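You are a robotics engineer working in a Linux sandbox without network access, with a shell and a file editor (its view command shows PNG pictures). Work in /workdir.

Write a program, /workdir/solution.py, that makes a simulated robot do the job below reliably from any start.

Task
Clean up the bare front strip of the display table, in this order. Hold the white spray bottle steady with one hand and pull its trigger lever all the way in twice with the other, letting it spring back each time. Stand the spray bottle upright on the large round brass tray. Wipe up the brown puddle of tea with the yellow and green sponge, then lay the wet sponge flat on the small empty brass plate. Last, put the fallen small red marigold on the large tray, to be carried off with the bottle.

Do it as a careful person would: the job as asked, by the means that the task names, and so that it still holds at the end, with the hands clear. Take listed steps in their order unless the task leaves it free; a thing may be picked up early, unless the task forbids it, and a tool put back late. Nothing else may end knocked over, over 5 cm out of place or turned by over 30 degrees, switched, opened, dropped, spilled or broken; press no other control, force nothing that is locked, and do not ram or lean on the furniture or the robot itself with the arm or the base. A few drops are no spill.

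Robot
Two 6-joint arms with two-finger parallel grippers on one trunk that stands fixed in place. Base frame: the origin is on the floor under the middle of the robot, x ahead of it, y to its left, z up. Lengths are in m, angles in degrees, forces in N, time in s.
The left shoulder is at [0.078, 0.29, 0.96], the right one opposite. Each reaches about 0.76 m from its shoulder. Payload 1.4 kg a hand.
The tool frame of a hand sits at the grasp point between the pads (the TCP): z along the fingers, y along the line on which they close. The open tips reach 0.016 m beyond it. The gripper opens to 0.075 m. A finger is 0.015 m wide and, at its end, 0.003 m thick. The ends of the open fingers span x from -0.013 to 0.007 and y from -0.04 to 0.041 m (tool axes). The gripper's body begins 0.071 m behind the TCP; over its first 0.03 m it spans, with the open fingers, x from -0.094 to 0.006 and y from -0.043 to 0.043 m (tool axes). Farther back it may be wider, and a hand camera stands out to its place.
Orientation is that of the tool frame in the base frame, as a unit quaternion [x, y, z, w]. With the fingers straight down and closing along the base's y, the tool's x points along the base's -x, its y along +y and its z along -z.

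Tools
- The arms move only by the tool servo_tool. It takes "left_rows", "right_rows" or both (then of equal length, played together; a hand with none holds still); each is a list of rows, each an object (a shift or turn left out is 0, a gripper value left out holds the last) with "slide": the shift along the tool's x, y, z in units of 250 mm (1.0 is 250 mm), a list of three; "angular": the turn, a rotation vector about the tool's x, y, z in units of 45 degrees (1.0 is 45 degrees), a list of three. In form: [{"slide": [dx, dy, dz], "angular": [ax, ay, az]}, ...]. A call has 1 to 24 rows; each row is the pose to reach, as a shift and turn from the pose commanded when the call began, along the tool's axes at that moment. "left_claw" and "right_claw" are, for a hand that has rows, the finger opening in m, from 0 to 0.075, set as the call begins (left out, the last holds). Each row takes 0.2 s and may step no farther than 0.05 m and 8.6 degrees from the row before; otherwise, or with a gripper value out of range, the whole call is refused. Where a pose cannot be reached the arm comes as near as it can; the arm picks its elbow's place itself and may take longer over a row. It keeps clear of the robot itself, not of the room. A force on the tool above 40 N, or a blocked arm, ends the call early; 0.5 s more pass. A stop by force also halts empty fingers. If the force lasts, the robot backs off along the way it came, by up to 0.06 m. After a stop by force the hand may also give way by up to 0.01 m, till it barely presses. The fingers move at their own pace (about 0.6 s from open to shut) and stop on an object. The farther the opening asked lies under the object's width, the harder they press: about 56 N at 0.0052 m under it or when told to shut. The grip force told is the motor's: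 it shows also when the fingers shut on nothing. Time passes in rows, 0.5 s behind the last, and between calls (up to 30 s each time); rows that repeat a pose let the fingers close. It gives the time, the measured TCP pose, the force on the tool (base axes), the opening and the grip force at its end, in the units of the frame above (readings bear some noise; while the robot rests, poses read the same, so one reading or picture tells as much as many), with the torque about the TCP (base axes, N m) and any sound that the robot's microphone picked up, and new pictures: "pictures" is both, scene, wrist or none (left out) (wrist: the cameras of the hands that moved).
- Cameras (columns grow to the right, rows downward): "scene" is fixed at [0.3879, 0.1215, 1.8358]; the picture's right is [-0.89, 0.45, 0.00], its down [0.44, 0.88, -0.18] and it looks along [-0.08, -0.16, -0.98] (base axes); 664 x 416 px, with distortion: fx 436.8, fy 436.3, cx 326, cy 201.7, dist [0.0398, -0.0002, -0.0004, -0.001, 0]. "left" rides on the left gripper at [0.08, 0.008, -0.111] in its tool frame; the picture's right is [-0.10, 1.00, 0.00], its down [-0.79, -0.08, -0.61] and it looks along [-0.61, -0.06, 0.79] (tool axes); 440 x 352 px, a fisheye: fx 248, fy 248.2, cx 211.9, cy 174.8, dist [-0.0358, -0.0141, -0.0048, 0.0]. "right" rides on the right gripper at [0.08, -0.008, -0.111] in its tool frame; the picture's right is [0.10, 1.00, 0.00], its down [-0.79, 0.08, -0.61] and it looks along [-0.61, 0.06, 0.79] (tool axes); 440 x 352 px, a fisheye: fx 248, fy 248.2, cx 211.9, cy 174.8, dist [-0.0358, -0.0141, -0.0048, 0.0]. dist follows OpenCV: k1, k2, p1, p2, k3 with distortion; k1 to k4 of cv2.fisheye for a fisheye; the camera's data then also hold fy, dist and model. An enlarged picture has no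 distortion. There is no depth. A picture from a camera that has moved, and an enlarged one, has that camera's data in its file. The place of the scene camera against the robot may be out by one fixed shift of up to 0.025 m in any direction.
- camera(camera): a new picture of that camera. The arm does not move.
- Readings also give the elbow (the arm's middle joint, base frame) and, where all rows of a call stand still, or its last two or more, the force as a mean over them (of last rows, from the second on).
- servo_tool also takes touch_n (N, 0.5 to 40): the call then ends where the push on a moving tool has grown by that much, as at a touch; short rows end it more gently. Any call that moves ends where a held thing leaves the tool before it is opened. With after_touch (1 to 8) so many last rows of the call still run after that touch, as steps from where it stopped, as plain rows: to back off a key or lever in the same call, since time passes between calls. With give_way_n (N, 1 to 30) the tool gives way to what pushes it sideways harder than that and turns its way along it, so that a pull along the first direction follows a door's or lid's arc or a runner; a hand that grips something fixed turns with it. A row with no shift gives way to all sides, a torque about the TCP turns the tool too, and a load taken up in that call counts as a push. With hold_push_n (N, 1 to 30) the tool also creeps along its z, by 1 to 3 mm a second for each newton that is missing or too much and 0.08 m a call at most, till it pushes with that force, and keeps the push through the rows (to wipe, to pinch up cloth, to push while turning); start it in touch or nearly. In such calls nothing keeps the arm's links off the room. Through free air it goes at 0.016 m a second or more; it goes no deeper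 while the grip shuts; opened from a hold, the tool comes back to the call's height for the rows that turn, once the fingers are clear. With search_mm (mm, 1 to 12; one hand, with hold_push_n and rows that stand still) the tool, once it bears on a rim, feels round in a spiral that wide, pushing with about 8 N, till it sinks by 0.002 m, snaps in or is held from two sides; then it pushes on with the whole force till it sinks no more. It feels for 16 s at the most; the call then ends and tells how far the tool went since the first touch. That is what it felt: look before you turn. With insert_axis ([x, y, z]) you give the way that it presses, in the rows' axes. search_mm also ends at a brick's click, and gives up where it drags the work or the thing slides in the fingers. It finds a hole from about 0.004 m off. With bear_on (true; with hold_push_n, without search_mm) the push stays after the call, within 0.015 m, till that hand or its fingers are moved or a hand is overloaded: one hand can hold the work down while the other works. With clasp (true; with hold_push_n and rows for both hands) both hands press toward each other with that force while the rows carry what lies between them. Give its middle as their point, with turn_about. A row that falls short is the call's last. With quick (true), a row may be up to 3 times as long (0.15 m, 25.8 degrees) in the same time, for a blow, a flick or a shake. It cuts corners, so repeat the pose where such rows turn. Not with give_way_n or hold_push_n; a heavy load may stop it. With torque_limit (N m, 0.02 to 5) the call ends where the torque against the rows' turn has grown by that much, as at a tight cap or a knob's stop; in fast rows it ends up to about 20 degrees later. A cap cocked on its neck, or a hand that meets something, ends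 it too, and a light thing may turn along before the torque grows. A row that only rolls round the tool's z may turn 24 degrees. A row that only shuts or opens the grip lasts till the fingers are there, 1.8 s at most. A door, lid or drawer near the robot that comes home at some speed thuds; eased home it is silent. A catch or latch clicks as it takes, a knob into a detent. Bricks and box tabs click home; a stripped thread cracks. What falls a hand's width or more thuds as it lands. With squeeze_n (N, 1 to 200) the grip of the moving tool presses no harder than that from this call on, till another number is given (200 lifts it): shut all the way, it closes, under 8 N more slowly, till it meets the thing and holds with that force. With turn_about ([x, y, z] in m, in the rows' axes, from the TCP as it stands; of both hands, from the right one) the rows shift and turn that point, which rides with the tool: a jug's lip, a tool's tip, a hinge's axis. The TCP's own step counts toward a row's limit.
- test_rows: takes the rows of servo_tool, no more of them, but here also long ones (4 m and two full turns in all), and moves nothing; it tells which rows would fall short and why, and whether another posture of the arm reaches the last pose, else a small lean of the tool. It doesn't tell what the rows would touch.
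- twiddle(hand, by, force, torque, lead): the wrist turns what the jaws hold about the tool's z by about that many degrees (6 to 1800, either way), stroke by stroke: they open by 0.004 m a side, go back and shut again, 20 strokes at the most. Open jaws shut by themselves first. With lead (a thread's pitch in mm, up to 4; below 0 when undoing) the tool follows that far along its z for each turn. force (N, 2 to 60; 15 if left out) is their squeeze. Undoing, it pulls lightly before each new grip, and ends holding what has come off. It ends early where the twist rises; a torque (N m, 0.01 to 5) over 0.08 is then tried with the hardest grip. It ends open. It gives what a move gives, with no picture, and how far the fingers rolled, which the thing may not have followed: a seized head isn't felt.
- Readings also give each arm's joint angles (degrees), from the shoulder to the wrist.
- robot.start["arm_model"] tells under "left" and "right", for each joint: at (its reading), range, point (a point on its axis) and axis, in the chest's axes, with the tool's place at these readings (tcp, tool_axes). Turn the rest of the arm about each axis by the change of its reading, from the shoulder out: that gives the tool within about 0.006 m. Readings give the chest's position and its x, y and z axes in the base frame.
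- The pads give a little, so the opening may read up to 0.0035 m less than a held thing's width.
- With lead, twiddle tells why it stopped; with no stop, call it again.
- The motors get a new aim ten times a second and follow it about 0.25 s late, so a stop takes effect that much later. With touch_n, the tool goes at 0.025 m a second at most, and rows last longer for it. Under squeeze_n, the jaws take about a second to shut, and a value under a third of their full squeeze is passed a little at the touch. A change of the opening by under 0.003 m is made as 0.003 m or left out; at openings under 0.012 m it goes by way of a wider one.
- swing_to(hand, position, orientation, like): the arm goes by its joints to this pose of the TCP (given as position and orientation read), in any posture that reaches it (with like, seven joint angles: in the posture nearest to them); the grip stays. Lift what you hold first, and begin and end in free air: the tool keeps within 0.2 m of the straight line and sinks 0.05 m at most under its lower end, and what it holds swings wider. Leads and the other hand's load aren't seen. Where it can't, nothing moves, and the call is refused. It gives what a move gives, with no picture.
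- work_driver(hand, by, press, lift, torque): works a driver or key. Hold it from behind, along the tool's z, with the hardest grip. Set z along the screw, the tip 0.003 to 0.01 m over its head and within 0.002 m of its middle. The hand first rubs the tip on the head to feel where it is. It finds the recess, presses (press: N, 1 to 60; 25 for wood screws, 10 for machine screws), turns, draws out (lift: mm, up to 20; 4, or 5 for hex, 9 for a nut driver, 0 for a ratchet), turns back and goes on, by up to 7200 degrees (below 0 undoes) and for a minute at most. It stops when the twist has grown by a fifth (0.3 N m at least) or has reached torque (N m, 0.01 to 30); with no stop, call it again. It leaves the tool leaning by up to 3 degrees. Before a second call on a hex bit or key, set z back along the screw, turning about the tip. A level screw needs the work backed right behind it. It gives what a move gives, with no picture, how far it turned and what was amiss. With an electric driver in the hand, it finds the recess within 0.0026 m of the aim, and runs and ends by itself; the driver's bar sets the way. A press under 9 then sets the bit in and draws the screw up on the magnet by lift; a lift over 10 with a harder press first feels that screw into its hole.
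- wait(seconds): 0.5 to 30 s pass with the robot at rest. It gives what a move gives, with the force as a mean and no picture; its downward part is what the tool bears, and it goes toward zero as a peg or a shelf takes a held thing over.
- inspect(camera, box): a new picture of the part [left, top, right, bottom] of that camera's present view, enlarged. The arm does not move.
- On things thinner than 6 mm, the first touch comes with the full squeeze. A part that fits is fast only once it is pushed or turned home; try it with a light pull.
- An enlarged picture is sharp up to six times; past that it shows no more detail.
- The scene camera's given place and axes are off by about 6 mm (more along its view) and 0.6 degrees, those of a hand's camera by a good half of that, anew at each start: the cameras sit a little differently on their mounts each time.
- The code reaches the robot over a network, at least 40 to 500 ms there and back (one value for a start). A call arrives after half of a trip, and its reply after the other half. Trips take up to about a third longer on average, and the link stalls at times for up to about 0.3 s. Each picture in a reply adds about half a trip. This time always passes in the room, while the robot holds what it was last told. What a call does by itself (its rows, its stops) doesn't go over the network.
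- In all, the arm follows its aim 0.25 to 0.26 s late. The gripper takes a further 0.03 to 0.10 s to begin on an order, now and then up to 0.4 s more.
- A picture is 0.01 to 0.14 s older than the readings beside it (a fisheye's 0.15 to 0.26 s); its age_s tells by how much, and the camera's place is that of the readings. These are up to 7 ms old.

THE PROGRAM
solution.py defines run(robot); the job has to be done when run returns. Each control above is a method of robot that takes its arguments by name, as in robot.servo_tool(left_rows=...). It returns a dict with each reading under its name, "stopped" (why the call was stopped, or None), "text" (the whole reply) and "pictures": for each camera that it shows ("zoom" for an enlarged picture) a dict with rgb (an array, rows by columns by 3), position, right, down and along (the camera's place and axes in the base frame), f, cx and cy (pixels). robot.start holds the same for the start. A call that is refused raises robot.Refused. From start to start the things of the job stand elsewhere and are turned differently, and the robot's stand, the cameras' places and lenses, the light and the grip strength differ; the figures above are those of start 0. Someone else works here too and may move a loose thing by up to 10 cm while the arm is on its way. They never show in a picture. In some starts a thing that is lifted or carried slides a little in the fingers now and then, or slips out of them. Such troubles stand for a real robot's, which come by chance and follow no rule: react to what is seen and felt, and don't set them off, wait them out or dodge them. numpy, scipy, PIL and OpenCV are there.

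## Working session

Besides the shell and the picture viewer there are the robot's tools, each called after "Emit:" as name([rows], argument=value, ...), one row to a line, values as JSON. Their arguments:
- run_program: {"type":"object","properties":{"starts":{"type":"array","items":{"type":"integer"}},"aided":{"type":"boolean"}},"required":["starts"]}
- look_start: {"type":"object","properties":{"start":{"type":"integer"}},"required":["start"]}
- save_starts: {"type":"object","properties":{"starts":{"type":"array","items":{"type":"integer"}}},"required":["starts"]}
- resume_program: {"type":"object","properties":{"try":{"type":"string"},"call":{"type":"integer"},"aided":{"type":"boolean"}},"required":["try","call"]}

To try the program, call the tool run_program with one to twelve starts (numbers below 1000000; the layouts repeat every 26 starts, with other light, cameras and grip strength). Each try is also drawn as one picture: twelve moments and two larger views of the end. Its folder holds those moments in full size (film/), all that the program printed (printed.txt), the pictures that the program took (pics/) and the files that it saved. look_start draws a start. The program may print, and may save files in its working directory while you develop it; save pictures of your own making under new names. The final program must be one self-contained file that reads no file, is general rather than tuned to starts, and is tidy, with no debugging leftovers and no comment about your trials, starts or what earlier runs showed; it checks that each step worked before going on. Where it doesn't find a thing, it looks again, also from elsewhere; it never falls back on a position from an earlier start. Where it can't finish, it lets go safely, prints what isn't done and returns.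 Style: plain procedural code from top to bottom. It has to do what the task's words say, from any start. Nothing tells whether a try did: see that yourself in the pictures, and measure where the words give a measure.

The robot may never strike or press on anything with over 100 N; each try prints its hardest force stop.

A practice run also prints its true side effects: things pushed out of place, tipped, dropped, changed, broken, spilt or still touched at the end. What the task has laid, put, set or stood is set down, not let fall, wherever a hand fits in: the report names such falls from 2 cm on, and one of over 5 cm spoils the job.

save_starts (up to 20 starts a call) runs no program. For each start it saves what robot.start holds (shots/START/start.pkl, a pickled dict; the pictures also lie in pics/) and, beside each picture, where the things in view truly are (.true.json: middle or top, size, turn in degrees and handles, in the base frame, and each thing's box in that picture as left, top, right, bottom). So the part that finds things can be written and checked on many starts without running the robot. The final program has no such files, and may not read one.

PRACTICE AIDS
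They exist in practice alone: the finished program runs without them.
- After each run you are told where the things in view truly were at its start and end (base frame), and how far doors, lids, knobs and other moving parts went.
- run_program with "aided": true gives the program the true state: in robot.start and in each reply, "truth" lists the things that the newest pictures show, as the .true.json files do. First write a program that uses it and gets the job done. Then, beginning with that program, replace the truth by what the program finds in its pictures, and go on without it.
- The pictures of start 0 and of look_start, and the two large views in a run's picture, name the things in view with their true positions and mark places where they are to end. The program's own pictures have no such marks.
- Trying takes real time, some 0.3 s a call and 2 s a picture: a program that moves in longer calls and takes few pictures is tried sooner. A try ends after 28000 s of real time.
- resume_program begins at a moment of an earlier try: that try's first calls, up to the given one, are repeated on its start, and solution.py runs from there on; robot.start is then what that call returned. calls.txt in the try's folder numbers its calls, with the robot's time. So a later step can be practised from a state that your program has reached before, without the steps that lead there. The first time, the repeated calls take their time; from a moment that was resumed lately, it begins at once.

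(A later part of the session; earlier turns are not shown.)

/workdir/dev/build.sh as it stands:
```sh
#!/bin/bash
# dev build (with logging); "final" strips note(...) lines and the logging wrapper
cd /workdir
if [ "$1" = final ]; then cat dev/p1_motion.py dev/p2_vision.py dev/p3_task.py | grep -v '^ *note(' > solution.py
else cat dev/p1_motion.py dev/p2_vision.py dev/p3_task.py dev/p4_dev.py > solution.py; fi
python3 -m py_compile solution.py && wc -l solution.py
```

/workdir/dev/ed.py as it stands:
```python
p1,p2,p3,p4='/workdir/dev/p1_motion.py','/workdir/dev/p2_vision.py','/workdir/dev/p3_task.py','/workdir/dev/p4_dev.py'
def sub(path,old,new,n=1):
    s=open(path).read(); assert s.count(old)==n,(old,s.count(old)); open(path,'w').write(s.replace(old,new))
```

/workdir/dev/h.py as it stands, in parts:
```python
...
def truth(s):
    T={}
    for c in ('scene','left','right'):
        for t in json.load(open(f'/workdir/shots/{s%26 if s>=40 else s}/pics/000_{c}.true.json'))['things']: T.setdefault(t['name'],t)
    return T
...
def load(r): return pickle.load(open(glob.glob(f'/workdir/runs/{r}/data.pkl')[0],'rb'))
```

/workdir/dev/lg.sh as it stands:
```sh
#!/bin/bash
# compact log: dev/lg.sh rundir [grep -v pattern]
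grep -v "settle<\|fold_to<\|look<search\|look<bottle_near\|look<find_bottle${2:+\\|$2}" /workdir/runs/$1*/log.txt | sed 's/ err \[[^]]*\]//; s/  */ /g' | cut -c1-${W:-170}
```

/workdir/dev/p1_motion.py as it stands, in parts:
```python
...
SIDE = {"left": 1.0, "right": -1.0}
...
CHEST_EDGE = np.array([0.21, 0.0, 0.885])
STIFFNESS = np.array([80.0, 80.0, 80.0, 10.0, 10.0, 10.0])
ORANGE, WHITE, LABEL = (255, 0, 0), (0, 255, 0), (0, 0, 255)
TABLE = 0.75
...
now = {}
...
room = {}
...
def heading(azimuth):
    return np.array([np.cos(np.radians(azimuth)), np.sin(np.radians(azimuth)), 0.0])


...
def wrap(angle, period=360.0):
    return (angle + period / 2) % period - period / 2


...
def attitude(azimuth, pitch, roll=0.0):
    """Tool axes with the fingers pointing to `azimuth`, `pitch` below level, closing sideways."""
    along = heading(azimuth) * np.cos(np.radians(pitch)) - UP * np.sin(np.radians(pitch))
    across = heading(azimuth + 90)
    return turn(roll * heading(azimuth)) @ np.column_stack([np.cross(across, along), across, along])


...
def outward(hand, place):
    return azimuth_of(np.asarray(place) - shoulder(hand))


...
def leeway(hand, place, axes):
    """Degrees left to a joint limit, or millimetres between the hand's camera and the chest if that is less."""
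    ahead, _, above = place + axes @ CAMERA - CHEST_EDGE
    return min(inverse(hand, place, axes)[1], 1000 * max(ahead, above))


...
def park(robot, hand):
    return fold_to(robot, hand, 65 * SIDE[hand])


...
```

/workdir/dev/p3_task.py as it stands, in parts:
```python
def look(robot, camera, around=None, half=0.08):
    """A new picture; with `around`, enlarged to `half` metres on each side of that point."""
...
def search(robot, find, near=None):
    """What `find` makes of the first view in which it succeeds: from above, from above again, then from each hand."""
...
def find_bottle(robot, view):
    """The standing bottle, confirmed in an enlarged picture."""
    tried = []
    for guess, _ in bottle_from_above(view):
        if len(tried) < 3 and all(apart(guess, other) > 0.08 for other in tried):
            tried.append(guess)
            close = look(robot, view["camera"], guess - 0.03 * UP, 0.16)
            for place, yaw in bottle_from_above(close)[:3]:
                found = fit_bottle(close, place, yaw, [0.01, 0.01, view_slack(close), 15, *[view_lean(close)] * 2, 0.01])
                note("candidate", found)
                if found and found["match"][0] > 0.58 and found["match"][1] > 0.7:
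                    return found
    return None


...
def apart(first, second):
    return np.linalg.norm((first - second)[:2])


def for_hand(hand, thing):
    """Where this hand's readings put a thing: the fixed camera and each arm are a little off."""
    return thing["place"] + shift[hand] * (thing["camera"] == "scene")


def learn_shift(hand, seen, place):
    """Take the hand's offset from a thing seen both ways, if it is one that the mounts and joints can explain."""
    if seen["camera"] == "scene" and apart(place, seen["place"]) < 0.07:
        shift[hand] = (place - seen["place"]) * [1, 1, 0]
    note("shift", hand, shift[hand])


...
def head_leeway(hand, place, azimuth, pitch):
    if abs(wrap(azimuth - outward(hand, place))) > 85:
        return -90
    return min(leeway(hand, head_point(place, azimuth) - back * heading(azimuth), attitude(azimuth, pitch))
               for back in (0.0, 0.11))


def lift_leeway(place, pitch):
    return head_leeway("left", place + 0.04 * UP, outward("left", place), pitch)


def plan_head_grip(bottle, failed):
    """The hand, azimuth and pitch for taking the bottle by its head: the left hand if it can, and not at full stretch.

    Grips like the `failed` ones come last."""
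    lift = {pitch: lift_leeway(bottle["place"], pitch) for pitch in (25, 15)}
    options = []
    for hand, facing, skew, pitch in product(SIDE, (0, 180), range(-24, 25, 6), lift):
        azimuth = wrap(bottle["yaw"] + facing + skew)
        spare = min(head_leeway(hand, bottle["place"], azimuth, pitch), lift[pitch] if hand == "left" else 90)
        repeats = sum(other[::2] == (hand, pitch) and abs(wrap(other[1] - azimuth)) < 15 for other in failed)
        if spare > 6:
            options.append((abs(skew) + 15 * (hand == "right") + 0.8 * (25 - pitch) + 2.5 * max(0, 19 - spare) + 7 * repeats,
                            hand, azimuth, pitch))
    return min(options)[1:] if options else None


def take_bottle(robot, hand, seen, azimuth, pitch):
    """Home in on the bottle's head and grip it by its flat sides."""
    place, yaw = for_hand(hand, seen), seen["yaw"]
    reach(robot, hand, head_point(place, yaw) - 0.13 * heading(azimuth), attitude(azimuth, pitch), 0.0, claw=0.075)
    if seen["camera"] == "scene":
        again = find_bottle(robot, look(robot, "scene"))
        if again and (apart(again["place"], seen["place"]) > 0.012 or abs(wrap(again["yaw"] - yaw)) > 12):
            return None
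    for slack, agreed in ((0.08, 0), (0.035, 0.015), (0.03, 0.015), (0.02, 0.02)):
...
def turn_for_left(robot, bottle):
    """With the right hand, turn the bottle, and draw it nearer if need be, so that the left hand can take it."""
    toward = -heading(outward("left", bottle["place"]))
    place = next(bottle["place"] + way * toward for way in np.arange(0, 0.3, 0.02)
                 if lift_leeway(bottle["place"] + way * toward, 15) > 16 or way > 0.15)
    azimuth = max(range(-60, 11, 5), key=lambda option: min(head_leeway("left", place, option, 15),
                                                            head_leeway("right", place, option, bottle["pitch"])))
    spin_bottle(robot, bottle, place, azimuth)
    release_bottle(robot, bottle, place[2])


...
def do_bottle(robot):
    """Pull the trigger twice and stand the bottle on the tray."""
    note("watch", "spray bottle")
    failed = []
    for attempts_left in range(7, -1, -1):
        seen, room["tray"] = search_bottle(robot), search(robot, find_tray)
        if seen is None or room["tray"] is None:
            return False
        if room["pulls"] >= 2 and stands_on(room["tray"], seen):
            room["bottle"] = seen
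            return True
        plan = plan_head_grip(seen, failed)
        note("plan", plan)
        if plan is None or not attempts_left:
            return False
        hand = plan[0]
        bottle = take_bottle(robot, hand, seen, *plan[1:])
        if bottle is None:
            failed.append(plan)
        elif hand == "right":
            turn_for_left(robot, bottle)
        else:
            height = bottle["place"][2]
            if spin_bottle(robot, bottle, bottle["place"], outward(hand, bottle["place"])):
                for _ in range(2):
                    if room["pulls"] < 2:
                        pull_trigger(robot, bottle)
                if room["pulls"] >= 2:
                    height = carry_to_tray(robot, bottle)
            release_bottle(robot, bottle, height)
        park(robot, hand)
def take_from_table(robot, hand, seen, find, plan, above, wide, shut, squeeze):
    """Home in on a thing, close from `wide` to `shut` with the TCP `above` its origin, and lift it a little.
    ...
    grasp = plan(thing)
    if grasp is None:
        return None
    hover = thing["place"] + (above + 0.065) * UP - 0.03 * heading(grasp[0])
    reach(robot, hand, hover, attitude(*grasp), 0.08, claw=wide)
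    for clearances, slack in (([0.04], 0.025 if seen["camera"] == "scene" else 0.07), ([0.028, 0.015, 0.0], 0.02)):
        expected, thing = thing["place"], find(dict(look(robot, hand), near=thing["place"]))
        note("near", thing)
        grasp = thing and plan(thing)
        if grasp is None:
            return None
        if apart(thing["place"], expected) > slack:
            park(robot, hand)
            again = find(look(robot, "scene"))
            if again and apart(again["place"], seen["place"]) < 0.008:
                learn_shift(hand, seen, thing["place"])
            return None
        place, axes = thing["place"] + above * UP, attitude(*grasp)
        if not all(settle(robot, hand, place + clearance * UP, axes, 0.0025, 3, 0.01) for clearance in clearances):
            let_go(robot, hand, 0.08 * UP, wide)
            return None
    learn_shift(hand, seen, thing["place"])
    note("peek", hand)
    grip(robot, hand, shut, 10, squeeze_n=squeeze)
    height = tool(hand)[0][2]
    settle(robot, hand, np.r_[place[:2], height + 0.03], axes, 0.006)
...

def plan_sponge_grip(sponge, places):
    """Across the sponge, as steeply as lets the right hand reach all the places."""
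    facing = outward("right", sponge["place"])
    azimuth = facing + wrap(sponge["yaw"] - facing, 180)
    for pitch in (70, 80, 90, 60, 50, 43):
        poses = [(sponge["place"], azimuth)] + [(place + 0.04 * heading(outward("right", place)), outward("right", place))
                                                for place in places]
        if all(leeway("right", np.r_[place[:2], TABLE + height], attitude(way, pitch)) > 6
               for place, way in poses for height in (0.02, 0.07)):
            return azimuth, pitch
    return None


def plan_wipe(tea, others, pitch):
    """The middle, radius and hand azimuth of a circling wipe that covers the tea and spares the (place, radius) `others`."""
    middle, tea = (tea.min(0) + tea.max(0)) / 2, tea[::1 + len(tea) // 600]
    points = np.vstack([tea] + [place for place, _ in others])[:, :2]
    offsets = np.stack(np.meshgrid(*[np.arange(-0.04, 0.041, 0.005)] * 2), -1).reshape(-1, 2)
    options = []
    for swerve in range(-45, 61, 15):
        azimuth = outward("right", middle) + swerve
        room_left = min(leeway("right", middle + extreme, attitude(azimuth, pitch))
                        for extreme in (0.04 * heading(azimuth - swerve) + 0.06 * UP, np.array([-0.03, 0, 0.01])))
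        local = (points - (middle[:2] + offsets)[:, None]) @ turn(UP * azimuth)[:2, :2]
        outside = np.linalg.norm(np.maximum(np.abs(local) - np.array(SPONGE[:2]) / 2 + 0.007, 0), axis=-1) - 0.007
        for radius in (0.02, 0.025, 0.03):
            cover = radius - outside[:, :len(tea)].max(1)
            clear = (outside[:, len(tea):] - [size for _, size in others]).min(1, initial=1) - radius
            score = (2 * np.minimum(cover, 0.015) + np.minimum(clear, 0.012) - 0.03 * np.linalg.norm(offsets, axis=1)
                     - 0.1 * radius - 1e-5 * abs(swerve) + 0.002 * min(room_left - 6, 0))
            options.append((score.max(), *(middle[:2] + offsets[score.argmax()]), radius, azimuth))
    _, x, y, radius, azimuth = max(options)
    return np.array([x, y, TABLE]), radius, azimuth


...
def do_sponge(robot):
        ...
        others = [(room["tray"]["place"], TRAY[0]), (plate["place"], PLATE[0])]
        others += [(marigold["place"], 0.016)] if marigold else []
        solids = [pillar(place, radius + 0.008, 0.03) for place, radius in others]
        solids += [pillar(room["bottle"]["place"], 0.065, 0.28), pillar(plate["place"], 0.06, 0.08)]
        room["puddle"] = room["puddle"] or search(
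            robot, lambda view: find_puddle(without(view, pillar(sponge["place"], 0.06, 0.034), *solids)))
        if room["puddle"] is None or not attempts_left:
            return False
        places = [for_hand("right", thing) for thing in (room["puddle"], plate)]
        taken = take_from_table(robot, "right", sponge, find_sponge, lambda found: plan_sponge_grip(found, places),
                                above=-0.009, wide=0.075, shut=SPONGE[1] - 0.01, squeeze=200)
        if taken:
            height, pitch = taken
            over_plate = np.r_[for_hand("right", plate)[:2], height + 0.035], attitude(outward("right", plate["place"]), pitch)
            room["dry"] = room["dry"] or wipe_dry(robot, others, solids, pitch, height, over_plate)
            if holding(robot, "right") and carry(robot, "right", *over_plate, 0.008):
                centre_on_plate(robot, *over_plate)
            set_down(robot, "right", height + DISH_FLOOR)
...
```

```bash
cd /workdir && python3 - <<'EOF'
exec(open('/workdir/dev/ed.py').read())
s=open(p3).read()
a=s.index('def plan_sponge_grip'); b=s.index('def plan_wipe')
s=s[:a]+'''def plan_sponge_grip(sponge, offsets):
    """Across the sponge, at a pitch that also lets the right hand reach the places at these offsets from it."""
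    facing = outward("right", sponge["place"])
    azimuth = facing + wrap(sponge["yaw"] - facing, 180)
    poses = [(sponge["place"], azimuth)]
    for place in sponge["place"] + offsets:
        poses.append((place + 0.04 * heading(outward("right", place)), outward("right", place)))
    spare = {pitch: min(leeway("right", np.r_[place[:2], TABLE + height], attitude(way, pitch))
                        for place, way in poses for height in (0.02, 0.06)) for pitch in range(45, 91, 5)}
    pitch = max(spare, key=lambda option: min(spare[option], 10) - 0.1 * abs(option - 70))
    return (azimuth, pitch) if spare[pitch] > -4 else None


'''+s[b:]
open(p3,'w').write(s)
sub(p3,'''        places = [for_hand("right", thing) for thing in (room["puddle"], plate)]
        taken = take_from_table(robot, "right", sponge, find_sponge, lambda found: plan_sponge_grip(found, places),''',
'''        offsets = np.array([room["puddle"]["place"], plate["place"]]) - sponge["place"]
        taken = take_from_table(robot, "right", sponge, find_sponge, lambda found: plan_sponge_grip(found, offsets),''')
sub(p3,'''        grasp = thing and plan(thing)
        if grasp is None:
            return None
        if apart(thing["place"], expected) > slack:
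            park(robot, hand)
            again = find(look(robot, "scene"))
            if again and apart(again["place"], seen["place"]) < 0.008:
                learn_shift(hand, seen, thing["place"])
            return None
''','''        if thing and apart(thing["place"], expected) > slack:
            park(robot, hand)
            again = find(look(robot, "scene"))
            if again and apart(again["place"], seen["place"]) < 0.008:
                learn_shift(hand, seen, thing["place"])
            return None
        grasp = thing and plan(thing)
        if grasp is None:
            return None
''')
EOF
dev/build.sh
cat > dev/t29.py <<'EOF'
exec(open('/workdir/dev/h.py').read()+open('/workdir/dev/p3_task.py').read())
S=pickle.load(open('/workdir/shots/0/start.pkl','rb'));now.update(S)
P={}
for f in glob.glob('runs/02*/log.txt'):
    m=re.search(r'place=\[([^\]]*)\] points',open(f).read())
    if m: P[int(re.search(r'start(\d+)',f)[1])%26]=np.array(m[1].split(),float)
out=[]
for s in sorted(P):
    T=truth(s); sp=dict(place=np.array(T['sponge']['centre']),yaw=0); off=np.array([P[s],T['empty brass plate']['centre']])-sp['place']
    out.append(f"{s}:"+"/".join(str((plan_sponge_grip(dict(place=sp['place']+[dx,0,0],yaw=y),off-[dx,0,0]) or [0,None])[1]) for dx,y in ((0,0),(0,80),(-.03,0))))
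print(" ".join(out))
EOF
python3 dev/t29.py; W=150 dev/lg.sh 028_start154 "candidate\|note<" | awk '/foot reach/{exit} 1' | grep -v "find_tray\|<lambda>" | sed 's/ sag \[[^]]*\]//' | head -60
```

```text
1381 solution.py
0:70/70/70 1:70/70/70 2:60/60/60 3:70/70/80 4:70/70/70 5:70/70/75 6:70/70/80 7:60/60/60 8:70/70/75 9:60/60/60 10:70/70/70 11:65/65/65 12:70/70/80 13:70/70/80 14:70/70/70 15:70/70/75 16:65/65/65 17:70/70/80 18:70/70/70 19:70/70/None 20:65/65/65 21:70/70/70 22:65/65/65 23:70/70/70 24:60/60/60 25:70/70/70
 # search find_cloth scene {place=[0.69 0. 0.75]}
4 look<get_ready camera scene T:spray [0.596, -0.125, 0.885] y17.0 t0 z0.75 trig -0.0
 # plan (right 16.48 25)
10 look<take_bottle camera scene T:spray [0.596, -0.125, 0.885] y17.0 t0 z0.75 trig -0.0
 # bottle_near right {place=[ 0.6085 -0.1233 0.9682] yaw=195.8 lean=[-2.9 8.4] match=(0.8649 0.6224)}
 # bottle_near right {place=[ 0.6015 -0.1196 0.9698] yaw=196.4 lean=[-1.9 6.2] match=(0.8463 0.6139)}
25 grip<take_bottle r n6 at [ 0.5949 -0.1209 1.0105] az 16.5 p 24.9 r 0.4 F [-1.3, -1.0, 0.3] gap 0.0239 51.5
 # shift right [0.006 0.013 0. ]
27 lead_bottle<spin_bottle r n18 at [ 0.5831 -0.1073 1.0123] az -25.7 p 25.1 r 0.6 F [-3.0, -3.0, -1.2] gap 0.0239 51.1
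 # release [ 0.6271 -0.1917 0.0004] [ 0.5912 -0.1079 0.7543]
29 grip<let_go r n5 at [ 0.5834 -0.1081 1.0124] az -25.6 p 25.0 r 0.6 F [-0.9, -0.7, -0.4] gap 0.0747 0.1
30 let_go<release_bottle r n6 at [ 0.4864 -0.0565 1.0062] az -25.5 p 25.6 r 0.1 F [3.4, 4.1, 0.3] gap 0.0747 0.0
 # plan (right -24.71 25)
39 look<take_bottle camera scene T:spray [0.583, -0.116, 0.885] y-24.0 t0 z0.75 trig -0.0
 # bottle_near right {place=[ 0.5921 -0.1172 0.9729] yaw=154.1 lean=[5. 5.7] match=(0.8894 0.6392)}
 # bottle_near right {place=[ 0.5905 -0.1183 0.9716] yaw=153.5 lean=[4.9 5.2] match=(0.8874 0.5588)}
50 grip<take_bottle r n6 at [ 0.5846 -0.1151 1.0115] az -24.7 p 25.0 r 1.9 F [-2.0, 0.4, 1.5] gap 0.0239 50.9
 # shift right [0.0077 0.007 0. ]
52 lead_bottle<spin_bottle r n10 at [ 0.5779 -0.1114 1.0127] az -26.3 p 24.2 r 2.3 F [4.3, 0.6, 1.0] gap 0.0239 50.9
 # release [-0.2821 -0.7748 -0.0329] [ 0.5886 -0.1162 0.7548]
54 grip<let_go r n5 at [ 0.5782 -0.1122 1.0126] az -26.5 p 24.2 r 2.3 F [0.7, -0.3, 0.4] gap 0.075 0.0
55 let_go<release_bottle r n6 at [ 0.4766 -0.0539 1.0074] az -24.9 p 25.8 r 2.5 F [1.6, 2.0, -0.1] gap 0.075 0.1
 # plan (right -25.89 25)
64 look<take_bottle camera scene T:spray [0.583, -0.116, 0.885] y-25.0 t0 z0.75 trig -0.0
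 # bottle_near right {place=[ 0.5925 -0.1197 0.9731] yaw=152.8 lean=[5. 5.8] match=(0.8894 0.6713)}
 # bottle_near right {place=[ 0.5898 -0.1168 0.9717] yaw=153 lean=[5.1 4.9] match=(0.892 0.5594)}
76 grip<take_bottle r n6 at [ 0.5817 -0.114 1.0058] az -26.0 p 25.6 r 2.1 F [-2.4, -2.4, 0.5] gap 0.0239 50.7
 # shift right [ 0.0056 0.0082 -0. ]
78 lead_bottle<spin_bottle r n10 at [ 0.5699 -0.1074 1.0066] az -25.9 p 24.3 r 2.2 F [7.6, 4.8, 1.7] gap 0.0239 50.9
 # release [-0.5419 -0.5244 -0.0283] [ 0.5795 -0.1133 0.7487]
80 grip<let_go r n5 at [ 0.5702 -0.1084 1.0062] az -25.9 p 24.3 r 2.1 F [-0.5, -1.2, -0.5] gap 0.075 0.0
81 let_go<release_bottle r n6 at [ 0.47 -0.0533 1.0037] az -24.8 p 25.2 r 2.2 F [3.6, 3.5, 0.6] gap 0.075 0.1
 # plan (left -25.2 15)
90 look<take_bottle camera scene T:spray [0.576, -0.113, 0.885] y-25.0 t0 z0.75 trig -0.0
 # bottle_near left {place=[ 0.5821 -0.1168 0.9725] yaw=154.7 lean=[1. 4.6] match=(0.9174 0.7017)}
 # bottle_near left {place=[ 0.581 -0.1186 0.9737] yaw=153.6 lean=[0.6 3.2] match=(0.9128 0.6381)}
101 grip<take_bottle l n6 at [ 0.5746 -0.1146 1.012 ] az -25.3 p 15.2 r -0.8 F [-4.1, 4.1, 0.0] gap 0.0239 50.9
 # shift left [0.0052 0.0052 0. ]
103 lead_bottle<spin_bottle l n10 at [ 0.5762 -0.1165 1.0124] az -38.5 p 14.4 r -1.1 F [5.5, -5.6, 2.2] gap 0.0239 51.1
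 # bottle_near right {place=[ 0.5914 -0.1077 0.9766] yaw=143.9 lean=[ 4.4 -3.5] match=(0.8754 0.665)}
 # bottle_near right {place=[ 0.5863 -0.1089 0.9767] yaw=142.6 lean=[ 3.9 -2.2] match=(0.8549 0.603)}
 # bottle_near right {place=[ 0.5847 -0.1105 0.9772] yaw=143.1 lean=[ 2. -1.5] match=(0.8535 0.4802)}
119 grip<pull_trigger r n8 at [ 0.5702 -0.107 0.9508] az 53.1 p 0.0 r 4.5 F [-2.9, -0.8, 0.6] gap 0.0532 51.2 | heard: click
120 grip<pull_trigger r n6 at [ 0.5662 -0.1019 0.9506] az 54.3 p 0.1 r 4.9 F [-3.5, -1.2, -0.3] gap 0.0749 0.1
121 look<lever_is_back camera right T:spray [0.578, -0.115, 0.885] y-37.0 t0 z0.75 trig -0.0
 # lever -5.963 (0.6743 0.4974)
123 grip<pull_trigger r n8 at [ 0.5713 -0.1057 0.9498] az 52.5 p 0.3 r 4.2 F [-3.4, 0.3, 0.2] gap 0.053 50.4 | heard: click
124 grip<pull_trigger r n6 at [ 0.5676 -0.102 0.9496] az 53.9 p 0.3 r 5.0 F [-0.9, -1.0, 1.5] gap 0.0749 0.0
125 look<lever_is_back camera right T:spray [0.578, -0.115, 0.885] y-38.0 t0 z0.75 trig -0.0
 # lever -5.002 (0.7304 0.4925)
127 grip<let_go r n5 at [ 0.5676 -0.102 0.9496] az 53.7 p 0.3 r 5.0 F [-0.7, -0.5, 1.0] gap 0.0749 0.1
128 let_go<pull_trigger r n6 at [ 0.509 -0.1793 0.9442] az 53.4 p 0.4 r 5.4 F [4.0, 0.6, -3.2] gap 0.075 0.0
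130 look<carry_to_tray camera scene T:spray [0.578, -0.115, 0.885] y-38.0 t0 z0.75 trig -0.0
 # goal [0.5009 0.26 0.9775] -36.94
131 lead_bottle<carry_to_tray l n24 at [0.4987 0.2652 1.0484] az -36.5 p 15.2 r -0.3 F [5.1, 0.3, -8.4] gap 0.0239 50.7
133 look<carry_to_tray camera scene T:spray [0.497, 0.264, 0.923] y-36.0 t1 z0.787 trig -0.0
 # tray again {place=[0.4883 0.2441 0.77 ] yaw=-1.25e-05 lean=[-0. 0.] match=0.5963}
134 lead_bottle<carry_to_tray l n20 at [0.4956 0.2651 1.0146] az -36.7 p 14.4 r 0.2 F [-2.6, -1.8, -2.0] gap 0.0239 50.3
 # release [ 0.2644 -0.9035 0.002 ] [0.5061 0.2615 0.7567]
136 grip<let_go l n5 at [0.4956 0.2646 1.0148] az -36.7 p 14.4 r 0.2 F [0.3, 0.2, 0.0] gap 0.0749 0.0
```

```bash
cd /workdir && python3 - <<'EOF'
exec(open('/workdir/dev/ed.py').read())
s=open(p3).read()
a=s.index('def plan_head_grip'); b=s.index('def take_bottle')
s=s[:a]+'''def plan_head_grip(bottle, tried):
    """The hand, azimuth and pitch for taking the bottle by its head: the left hand if it can, and not at full stretch.

    Grips like those already `tried` count for less."""
    lift = {pitch: lift_leeway(bottle["place"], pitch) for pitch in (25, 15)}
    options = []
    for hand, facing, skew, pitch in product(SIDE, (0, 180), range(-24, 25, 6), lift):
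        azimuth = wrap(bottle["yaw"] + facing + skew)
        spare = head_leeway(hand, bottle["place"], azimuth, pitch)
        if hand == "left":
            spare, cost = min(spare, lift[pitch]), 7 * sum(other[::2] == (hand, pitch) for other in tried)
        else:
            cost = 15 + 30 * sum(other[0] == hand for other in tried)
        if spare > 6:
            options.append((cost + abs(skew) + 0.8 * (25 - pitch) + 2.5 * max(0, EASY_REACH - spare), hand, azimuth, pitch))
    return min(options)[1:] if options else None


'''+s[b:]
open(p3,'w').write(s)
sub(p3,'''15) > 16 or way > 0.15)''','''15) > EASY_REACH or way > 0.15)''')
sub(p1,'''STIFFNESS =''','''EASY_REACH = 19
STIFFNESS =''')
sub(p3,'''    failed = []
''','''    tried = []
''')
sub(p3,'plan_head_grip(seen, failed)','plan_head_grip(seen, tried)')
sub(p3,'''        hand = plan[0]
        bottle = take_bottle(robot, hand, seen, *plan[1:])
        if bottle is None:
            failed.append(plan)
        elif hand == "right":
            turn_for_left(robot, bottle)
        else:
''','''        tried.append(plan)
        hand = plan[0]
        bottle = take_bottle(robot, hand, seen, *plan[1:])
        if bottle and hand == "right":
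            turn_for_left(robot, bottle)
        elif bottle:
''')
EOF
dev/build.sh; grep -B2 -A3 "None$" runs/026_start144/log.txt | grep "#" | cut -c1-130 | head -24;  grep -A14 "left the tool" runs/026_start146/log.txt | sed 's/ err \[[^]]*\]//; s/  */ /g' | cut -c1-150
```

```text
1383 solution.py
   # search <lambda> scene {place=[0.4297 0.2027 0.969 ] yaw=320 lean=[ 0. -0.] match=(0.8251 0.9386)}
   # search find_marigold scene None
   # search find_marigold scene None
   # search find_marigold left {place=[0.5037 0.2717 0.7528] yaw=-4.615e-06 lean=[-0.  0.] match=0.884}
   # search <lambda> scene {place=[0.4298 0.2027 0.969 ] yaw=320 lean=[ 0. -0.] match=(0.8272 0.9384)}
   # search find_marigold scene None
   # search find_marigold scene None
   # search find_marigold left {place=[0.5061 0.2716 0.7501] yaw=1.68e-06 lean=[-0.  0.] match=0.8816}
55 lead_bottle<carry_to_tray l n24 at [ 0.571 -0.0794 1.127 ] sag [ 68 -385 40] az -36.8 p 9.7 r -0.8 F [0.1, 0.6, 0.5] gap 0.0 40.2 STOP stopped in r
56 note<lead_bottle camera scene T:spray [0.544, -0.059, 0.885] y-38.0 t0 z0.75 trig -0.0
 # release [ -8.6616 -12.5978 0.308 ] [ 0.6334 -0.1224 0.8802]
57 grip<let_go l n5 at [ 0.5709 -0.0794 1.127 ] sag [0 0 0] az -36.7 p 9.7 r -0.9 F [0.5, -0.3, 1.4] gap 0.075 0.0
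58 let_go<release_bottle l n6 at [ 0.4857 -0.0155 1.123 ] sag [ 3 -2 -4] az -36.8 p 10.3 r -0.9 F [4.6, -2.3, 2.6] gap 0.075 0.0
59 fold_to<park l n23 at [0.1462 0.4893 1.0656] sag [-3 -1 -4] az 65.0 p 60.6 r -0.6 F [0.9, -0.9, 0.4] gap 0.075 0.0
60 look<search camera scene T:spray [0.544, -0.059, 0.885] y-38.0 t0 z0.75 trig -0.0
61 look<find_bottle camera scene T:spray [0.544, -0.059, 0.885] y-38.0 t0 z0.75 trig -0.0
 # candidate {place=[ 0.5578 -0.0536 0.969 ] yaw=141.2 lean=[ 0. -0.] match=(0.876 0.9633)}
 # search <lambda> scene {place=[ 0.5578 -0.0536 0.969 ] yaw=141.2 lean=[ 0. -0.] match=(0.876 0.9633)}
63 look<search camera scene T:spray [0.544, -0.059, 0.885] y-38.0 t0 z0.75 trig -0.0
 # search find_tray scene {place=[0.496 0.3063 0.77 ] yaw=6.028e-06 lean=[ 0. -0.] match=0.8576}
 # foot reach 0.4125
 # plan (left -38.84 25)
64 fold_to<reach l n23 at [0.4452 0.0225 1.0128] sag [2 1 5] az -38.6 p 24.6 r 0.2 F [0.8, -1.3, 1.7] gap 0.075 0.0
```

Emit:
run_program(starts=[149,150,152,153,155,165,170,180], aided=true)

```text
start 149: the program ran to its end; ended at 290 s after 206 calls; force stops 0; side effects: none; picture: runs/029_start149/film.png
truly, at the start (base frame, m): spray bottle middle [0.53, -0.043, 0.885], turned -96.0 degrees; spray bottle trigger middle [0.534, -0.006, 0.975], turned to -0.0 degrees (shut 0.0, open 20.0); large brass tray middle [0.444, 0.339, 0.76], turned 3.0 degrees; sponge middle [0.337, -0.084, 0.766]; empty brass plate middle [0.424, -0.258, 0.758], turned 142.0 degrees; red marigold middle [0.491, 0.076, 0.762], turned -175.0 degrees; carousel switch middle [0.674, -0.429, 0.802], turned to -0.0 degrees (shut 0.0, open 24.0); umbrella switch middle [0.674, -0.382, 0.802], turned to -0.0 degrees (shut 0.0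, open 24.0); lights switch middle [0.675, -0.476, 0.802], turned to 24.0 degrees (shut 0.0, open 24.0)
truly, at the end (base frame, m): spray bottle middle [0.448, 0.325, 0.889], turned 156.0 degrees; spray bottle trigger middle [0.481, 0.31, 0.979], turned to -0.0 degrees (shut 0.0, open 20.0); large brass tray middle [0.444, 0.339, 0.76], turned 3.0 degrees; sponge middle [0.429, -0.259, 0.77]; empty brass plate middle [0.424, -0.258, 0.758], turned 142.0 degrees; red marigold middle [0.421, 0.261, 0.766], turned -84.0 degrees
truly, parts that move: spray bottle trigger turns from 0 (shut) to 20 (open) degrees: -0 at the start, -0 to 20 on the way, -0 at the end; carousel switch turns from 0 (shut) to 24 (open) degrees: -0 at the start, -0 to -0 on the way, -0 at the end; umbrella switch turns from 0 (shut) to 24 (open) degrees: -0 at the start, -0 to -0 on the way, -0 at the end; lights switch turns from 0 (shut) to 24 (open) degrees: 24 at the start, 24 to 24 on the way, 24 at the end; swing switch turns from 0 (shut) to 24 (open) degrees: -0 at the start, -0 to -0 on the way, -0 at the end; blonde doll's left arm turns from 0 (shut) to 130 (open) degrees: 6 at the start, 6 to 6 on the way, 6 at the end; blonde doll's right arm turns from 0 (shut) to 130 (open) degrees: 61.5 at the start, 61.5 to 61.5 on the way, 61.5 at the end; speed dial turns from 0 (shut) to 120 (open) degrees: 60 at the start, 60 to 60 on the way, 60 at the end
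The whole job is done.

start 150: the program ran to its end; ended at 268 s after 186 calls; force stops 0; side effects: none; picture: runs/029_start150/film.png
truly, at the start (base frame, m): spray bottle middle [0.551, -0.076, 0.885], turned 69.0 degrees; spray bottle trigger middle [0.538, -0.111, 0.975], turned to -0.0 degrees (shut 0.0, open 20.0); large brass tray middle [0.487, 0.266, 0.76], turned 174.0 degrees; sponge middle [0.402, -0.11, 0.766]; empty brass plate middle [0.501, -0.312, 0.758], turned 133.0 degrees; red marigold middle [0.539, 0.062, 0.762], turned -37.0 degrees
truly, at the end (base frame, m): spray bottle middle [0.496, 0.291, 0.889], turned -34.0 degrees; spray bottle trigger middle [0.466, 0.312, 0.979], turned to -0.0 degrees (shut 0.0, open 20.0); large brass tray middle [0.487, 0.266, 0.76], turned 174.0 degrees; sponge middle [0.504, -0.314, 0.77]; empty brass plate middle [0.501, -0.312, 0.758], turned 133.0 degrees; red marigold middle [0.459, 0.2, 0.766], turned 35.0 degrees
truly, parts that move: spray bottle trigger turns from 0 (shut) to 20 (open) degrees: -0 at the start, -0 to 20 on the way, -0 at the end; swing switch turns from 0 (shut) to 24 (open) degrees: -0 at the start, -0 to -0 on the way, -0 at the end; umbrella switch turns from 0 (shut) to 24 (open) degrees: -0 at the start, -0 to -0 on the way, -0 at the end; carousel switch turns from 0 (shut) to 24 (open) degrees: -0 at the start, -0 to -0 on the way, -0 at the end; lights switch turns from 0 (shut) to 24 (open) degrees: 24 at the start, 24 to 24 on the way, 24 at the end; rose-frocked doll rider turns from -70 (shut) to 70 (open) degrees: -0 at the start, -0 to -0 on the way, -0 at the end; blue-frocked doll rider turns from -70 (shut) to 70 (open) degrees: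 -0 at the start, -0 to -0 on the way, -0 at the end; umbrella ride canopy turns from 0 (shut) to 360 (open) degrees: -0 at the start, -0 to -0 on the way, -0 at the end
The whole job is done.

start 152: the program ran to its end; ended at 221 s after 192 calls; force stops 0; side effects: none; picture: runs/029_start152/film.png
truly, at the start (base frame, m): spray bottle middle [0.526, -0.011, 0.885], turned 120.0 degrees; spray bottle trigger middle [0.544, -0.043, 0.975], turned to -0.0 degrees (shut 0.0, open 20.0); large brass tray middle [0.456, 0.369, 0.76], turned 176.0 degrees; sponge middle [0.377, -0.024, 0.766]; empty brass plate middle [0.506, -0.198, 0.758], turned 114.0 degrees; red marigold middle [0.524, 0.098, 0.762], turned -130.0 degrees; clay dancer figurine middle [0.641, 0.387, 0.823], turned 2.0 degrees; carousel switch middle [0.674, -0.429, 0.802], turned to -0.0 degrees (shut 0.0, open 24.0); umbrella switch middle [0.674, -0.382, 0.802], turned to -0.0 degrees (shut 0.0, open 24.0); lights switch middle [0.675, -0.476, 0.802], turned to 24.0 degrees (shut 0.0, open 24.0); swing switch middle [0.674, -0.335, 0.802], turned to -0.0 degrees (shut 0.0, open 24.0)
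truly, at the end (base frame, m): spray bottle middle [0.478, 0.37, 0.889], turned 160.0 degrees; large brass tray middle [0.456, 0.369, 0.76], turned 176.0 degrees; sponge middle [0.507, -0.199, 0.77]; empty brass plate middle [0.506, -0.198, 0.758], turned 114.0 degrees; red marigold middle [0.424, 0.296, 0.766], turned -39.0 degrees
truly, parts that move: spray bottle trigger turns from 0 (shut) to 20 (open) degrees: -0 at the start, -0 to 20 on the way, -0 at the end; carousel switch turns from 0 (shut) to 24 (open) degrees: -0 at the start, -0 to -0 on the way, -0 at the end; umbrella switch turns from 0 (shut) to 24 (open) degrees: -0 at the start, -0 to -0 on the way, -0 at the end; lights switch turns from 0 (shut) to 24 (open) degrees: 24 at the start, 24 to 24 on the way, 24 at the end; swing switch turns from 0 (shut) to 24 (open) degrees: -0 at the start, -0 to -0 on the way, -0 at the end; blue-frocked doll rider turns from -70 (shut) to 70 (open) degrees: -0 at the start, -0 to -0 on the way, -0 at the end; rose-frocked doll rider turns from -70 (shut) to 70 (open) degrees: -0 at the start, -0 to -0 on the way, -0 at the end; umbrella ride canopy turns from 0 (shut) to 360 (open) degrees: -0 at the start, -0 to -0 on the way, -0 at the end
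The whole job is done.

start 153: the program ran to its end; ended at 196 s after 167 calls; force stops 0; side effects: none; picture: runs/029_start153/film.png
truly, at the start (base frame, m): spray bottle middle [0.5, -0.038, 0.885], turned -90.0 degrees; spray bottle trigger middle [0.5, -0.001, 0.975], turned to -0.0 degrees (shut 0.0, open 20.0); large brass tray middle [0.432, 0.326, 0.76], turned -141.0 degrees; sponge middle [0.385, -0.043, 0.766]; empty brass plate middle [0.416, -0.26, 0.758], turned -18.0 degrees; red marigold middle [0.563, 0.04, 0.762], turned -111.0 degrees; carousel switch middle [0.674, -0.429, 0.802], turned to -0.0 degrees (shut 0.0, open 24.0); umbrella switch middle [0.674, -0.382, 0.802], turned to -0.0 degrees (shut 0.0, open 24.0); lights switch middle [0.675, -0.476, 0.802], turned to 24.0 degrees (shut 0.0, open 24.0)
truly, at the end (base frame, m): spray bottle middle [0.433, 0.342, 0.889], turned -25.0 degrees; spray bottle trigger middle [0.4, 0.357, 0.979], turned to -0.0 degrees (shut 0.0, open 20.0); large brass tray middle [0.432, 0.326, 0.76], turned -141.0 degrees; sponge middle [0.419, -0.258, 0.77]; empty brass plate middle [0.416, -0.26, 0.758], turned -18.0 degrees; red marigold middle [0.404, 0.252, 0.766], turned -38.0 degrees
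truly, parts that move: spray bottle trigger turns from 0 (shut) to 20 (open) degrees: -0 at the start, -0 to 20 on the way, -0 at the end; carousel switch turns from 0 (shut) to 24 (open) degrees: -0 at the start, -0 to -0 on the way, -0 at the end; umbrella switch turns from 0 (shut) to 24 (open) degrees: -0 at the start, -0 to -0 on the way, -0 at the end; lights switch turns from 0 (shut) to 24 (open) degrees: 24 at the start, 24 to 24 on the way, 24 at the end; blue-frocked doll rider turns from -70 (shut) to 70 (open) degrees: -0 at the start, -0 to -0 on the way, -0 at the end; rose-frocked doll rider turns from -70 (shut) to 70 (open) degrees: -0 at the start, -0 to -0 on the way, -0 at the end; umbrella ride canopy turns from 0 (shut) to 360 (open) degrees: -0 at the start, -0 to -0 on the way, -0 at the end; canopy tassel turns from -60 (shut) to 60 (open) degrees: 0 at the start, 0 to 0 on the way, 0 at the end
The whole job is done.

start 155: the program ran to its end; ended at 430 s after 346 calls; force stops 0; side effects: sponge was laid on the spill, not wiped over it; picture: runs/029_start155/film.png
truly, at the start (base frame, m): spray bottle middle [0.578, -0.109, 0.885], turned -160.0 degrees; spray bottle trigger middle [0.613, -0.097, 0.975], turned to -0.0 degrees (shut 0.0, open 20.0); large brass tray middle [0.475, 0.253, 0.76], turned -64.0 degrees; sponge middle [0.406, -0.076, 0.766]; empty brass plate middle [0.553, -0.313, 0.758], turned 35.0 degrees; red marigold middle [0.563, 0.007, 0.762], turned 142.0 degrees
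truly, at the end (base frame, m): spray bottle middle [0.558, -0.121, 0.885], turned 141.0 degrees; spray bottle trigger middle [0.586, -0.144, 0.975], turned to -0.0 degrees (shut 0.0, open 20.0); large brass tray middle [0.475, 0.253, 0.76], turned -64.0 degrees; sponge middle [0.406, -0.076, 0.766]; empty brass plate middle [0.553, -0.313, 0.758], turned 35.0 degrees; red marigold middle [0.563, 0.007, 0.762], turned 142.0 degrees
truly, parts that move: spray bottle trigger turns from 0 (shut) to 20 (open) degrees: -0 at the start, -0 to -0 on the way, -0 at the end; swing switch turns from 0 (shut) to 24 (open) degrees: -0 at the start, -0 to -0 on the way, -0 at the end; umbrella switch turns from 0 (shut) to 24 (open) degrees: -0 at the start, -0 to -0 on the way, -0 at the end; canopy tassel turns from -60 (shut) to 60 (open) degrees: 0 at the start, 0 to 0 on the way, 0 at the end; rose-frocked doll rider turns from -70 (shut) to 70 (open) degrees: -0 at the start, -0 to -0 on the way, -0 at the end; canopy tassel turns from -60 (shut) to 60 (open) degrees: 0 at the start, 0 to 0 on the way, 0 at the end; blue-frocked doll rider turns from -70 (shut) to 70 (open) degrees: -0 at the start, -0 to -0 on the way, -0 at the end; umbrella ride canopy turns from 0 (shut) to 360 (open) degrees: -0 at the start, -0 to -0 on the way, -0 at the end
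Not done: pulling the trigger twice; standing the bottle on the tray; wiping up the tea; laying the sponge on the plate; putting the marigold on the tray

start 165: the program ran to its end; ended at 303 s after 193 calls; force stops 0; side effects: none; picture: runs/029_start165/film.png
truly, at the start (base frame, m): spray bottle middle [0.625, -0.103, 0.885], turned 27.0 degrees; spray bottle trigger middle [0.592, -0.12, 0.975], turned to -0.0 degrees (shut 0.0, open 20.0); large brass tray middle [0.507, 0.299, 0.76], turned 114.0 degrees; sponge middle [0.47, -0.1, 0.766]; empty brass plate middle [0.584, -0.272, 0.758], turned 13.0 degrees; red marigold middle [0.628, 0.009, 0.762], turned 48.0 degrees
truly, at the end (base frame, m): spray bottle middle [0.518, 0.319, 0.889], turned -29.0 degrees; spray bottle trigger middle [0.486, 0.337, 0.979], turned to -0.0 degrees (shut 0.0, open 20.0); large brass tray middle [0.507, 0.299, 0.76], turned 114.0 degrees; sponge middle [0.588, -0.274, 0.77]; empty brass plate middle [0.584, -0.272, 0.758], turned 13.0 degrees; red marigold middle [0.484, 0.23, 0.766], turned 133.0 degrees
truly, parts that move: spray bottle trigger turns from 0 (shut) to 20 (open) degrees: -0 at the start, -0 to 20 on the way, -0 at the end; swing switch turns from 0 (shut) to 24 (open) degrees: -0 at the start, -0 to -0 on the way, -0 at the end; umbrella switch turns from 0 (shut) to 24 (open) degrees: -0 at the start, -0 to -0 on the way, -0 at the end; canopy tassel turns from -60 (shut) to 60 (open) degrees: 0 at the start, 0 to 0 on the way, 0 at the end; canopy tassel turns from -60 (shut) to 60 (open) degrees: 0 at the start, 0 to 0 on the way, 0 at the end; rose-frocked doll rider turns from -70 (shut) to 70 (open) degrees: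 -0 at the start, -0 to -0 on the way, -0 at the end; blue-frocked doll rider turns from -70 (shut) to 70 (open) degrees: -0 at the start, -0 to -0 on the way, -0 at the end; canopy tassel turns from -60 (shut) to 60 (open) degrees: 0 at the start, 0 to 0 on the way, 0 at the end
The whole job is done.

start 170: the program ran to its end; ended at 274 s after 205 calls; force stops 0; side effects: none; picture: runs/029_start170/film.png
truly, at the start (base frame, m): spray bottle middle [0.527, -0.079, 0.885], turned 78.0 degrees; spray bottle trigger middle [0.52, -0.114, 0.975], turned to -0.0 degrees (shut 0.0, open 20.0); large brass tray middle [0.433, 0.204, 0.76], turned 90.0 degrees; sponge middle [0.405, -0.093, 0.766]; empty brass plate middle [0.441, -0.314, 0.758], turned 148.0 degrees; red marigold middle [0.485, 0.038, 0.762], turned -52.0 degrees; small potted plant middle [0.638, -0.214, 0.825], turned -90.0 degrees; yellow sari doll middle [0.657, 0.001, 0.841], turned 90.0 degrees
truly, at the end (base frame, m): spray bottle middle [0.439, 0.208, 0.889], turned -43.0 degrees; spray bottle trigger middle [0.412, 0.233, 0.979], turned to -0.0 degrees (shut 0.0, open 20.0); large brass tray middle [0.433, 0.204, 0.76], turned 90.0 degrees; sponge middle [0.445, -0.316, 0.77]; empty brass plate middle [0.441, -0.314, 0.758], turned 148.0 degrees; red marigold middle [0.409, 0.131, 0.766], turned -37.0 degrees
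truly, parts that move: spray bottle trigger turns from 0 (shut) to 20 (open) degrees: -0 at the start, -0 to 20 on the way, -0 at the end; swing switch turns from 0 (shut) to 24 (open) degrees: -0 at the start, -0 to -0 on the way, -0 at the end; umbrella switch turns from 0 (shut) to 24 (open) degrees: -0 at the start, -0 to -0 on the way, -0 at the end; carousel switch turns from 0 (shut) to 24 (open) degrees: -0 at the start, -0 to -0 on the way, -0 at the end; lights switch turns from 0 (shut) to 24 (open) degrees: 24 at the start, 24 to 24 on the way, 24 at the end; rose-frocked doll rider turns from -70 (shut) to 70 (open) degrees: -0 at the start, -0 to -0 on the way, -0 at the end; blue-frocked doll rider turns from -70 (shut) to 70 (open) degrees: -0 at the start, -0 to -0 on the way, -0 at the end; umbrella ride canopy turns from 0 (shut) to 360 (open) degrees: -0 at the start, -0 to -0 on the way, -0 at the end
The whole job is done.

start 180: the program ran to its end; ended at 270 s after 181 calls; force stops 0; side effects: none; picture: runs/029_start180/film.png
truly, at the start (base frame, m): spray bottle middle [0.596, -0.125, 0.885], turned 17.0 degrees; spray bottle trigger middle [0.56, -0.135, 0.975], turned to -0.0 degrees (shut 0.0, open 20.0); large brass tray middle [0.494, 0.254, 0.76], turned 91.0 degrees; sponge middle [0.44, -0.096, 0.766]; empty brass plate middle [0.475, -0.286, 0.758], turned -41.0 degrees; red marigold middle [0.65, 0.013, 0.762], turned -105.0 degrees
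truly, at the end (base frame, m): spray bottle middle [0.495, 0.27, 0.889], turned -34.0 degrees; spray bottle trigger middle [0.465, 0.291, 0.979], turned to -0.0 degrees (shut 0.0, open 20.0); large brass tray middle [0.494, 0.254, 0.76], turned 91.0 degrees; sponge middle [0.478, -0.287, 0.77]; empty brass plate middle [0.475, -0.286, 0.758], turned -41.0 degrees; red marigold middle [0.463, 0.186, 0.766], turned -28.0 degrees
truly, parts that move: spray bottle trigger turns from 0 (shut) to 20 (open) degrees: -0 at the start, -0 to 20 on the way, -0 at the end; swing switch turns from 0 (shut) to 24 (open) degrees: -0 at the start, -0 to -0 on the way, -0 at the end; umbrella switch turns from 0 (shut) to 24 (open) degrees: -0 at the start, -0 to -0 on the way, -0 at the end; canopy tassel turns from -60 (shut) to 60 (open) degrees: 0 at the start, 0 to 0 on the way, 0 at the end; rose-frocked doll rider turns from -70 (shut) to 70 (open) degrees: -0 at the start, -0 to -0 on the way, -0 at the end; blonde doll's right arm turns from 0 (shut) to 130 (open) degrees: 61.5 at the start, 61.5 to 61.5 on the way, 61.5 at the end; blonde doll's left arm turns from 0 (shut) to 130 (open) degrees: 6 at the start, 6 to 6 on the way, 6 at the end; blue-frocked doll rider turns from -70 (shut) to 70 (open) degrees: -0 at the start, -0 to -0 on the way, -0 at the end
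The whole job is done.
```

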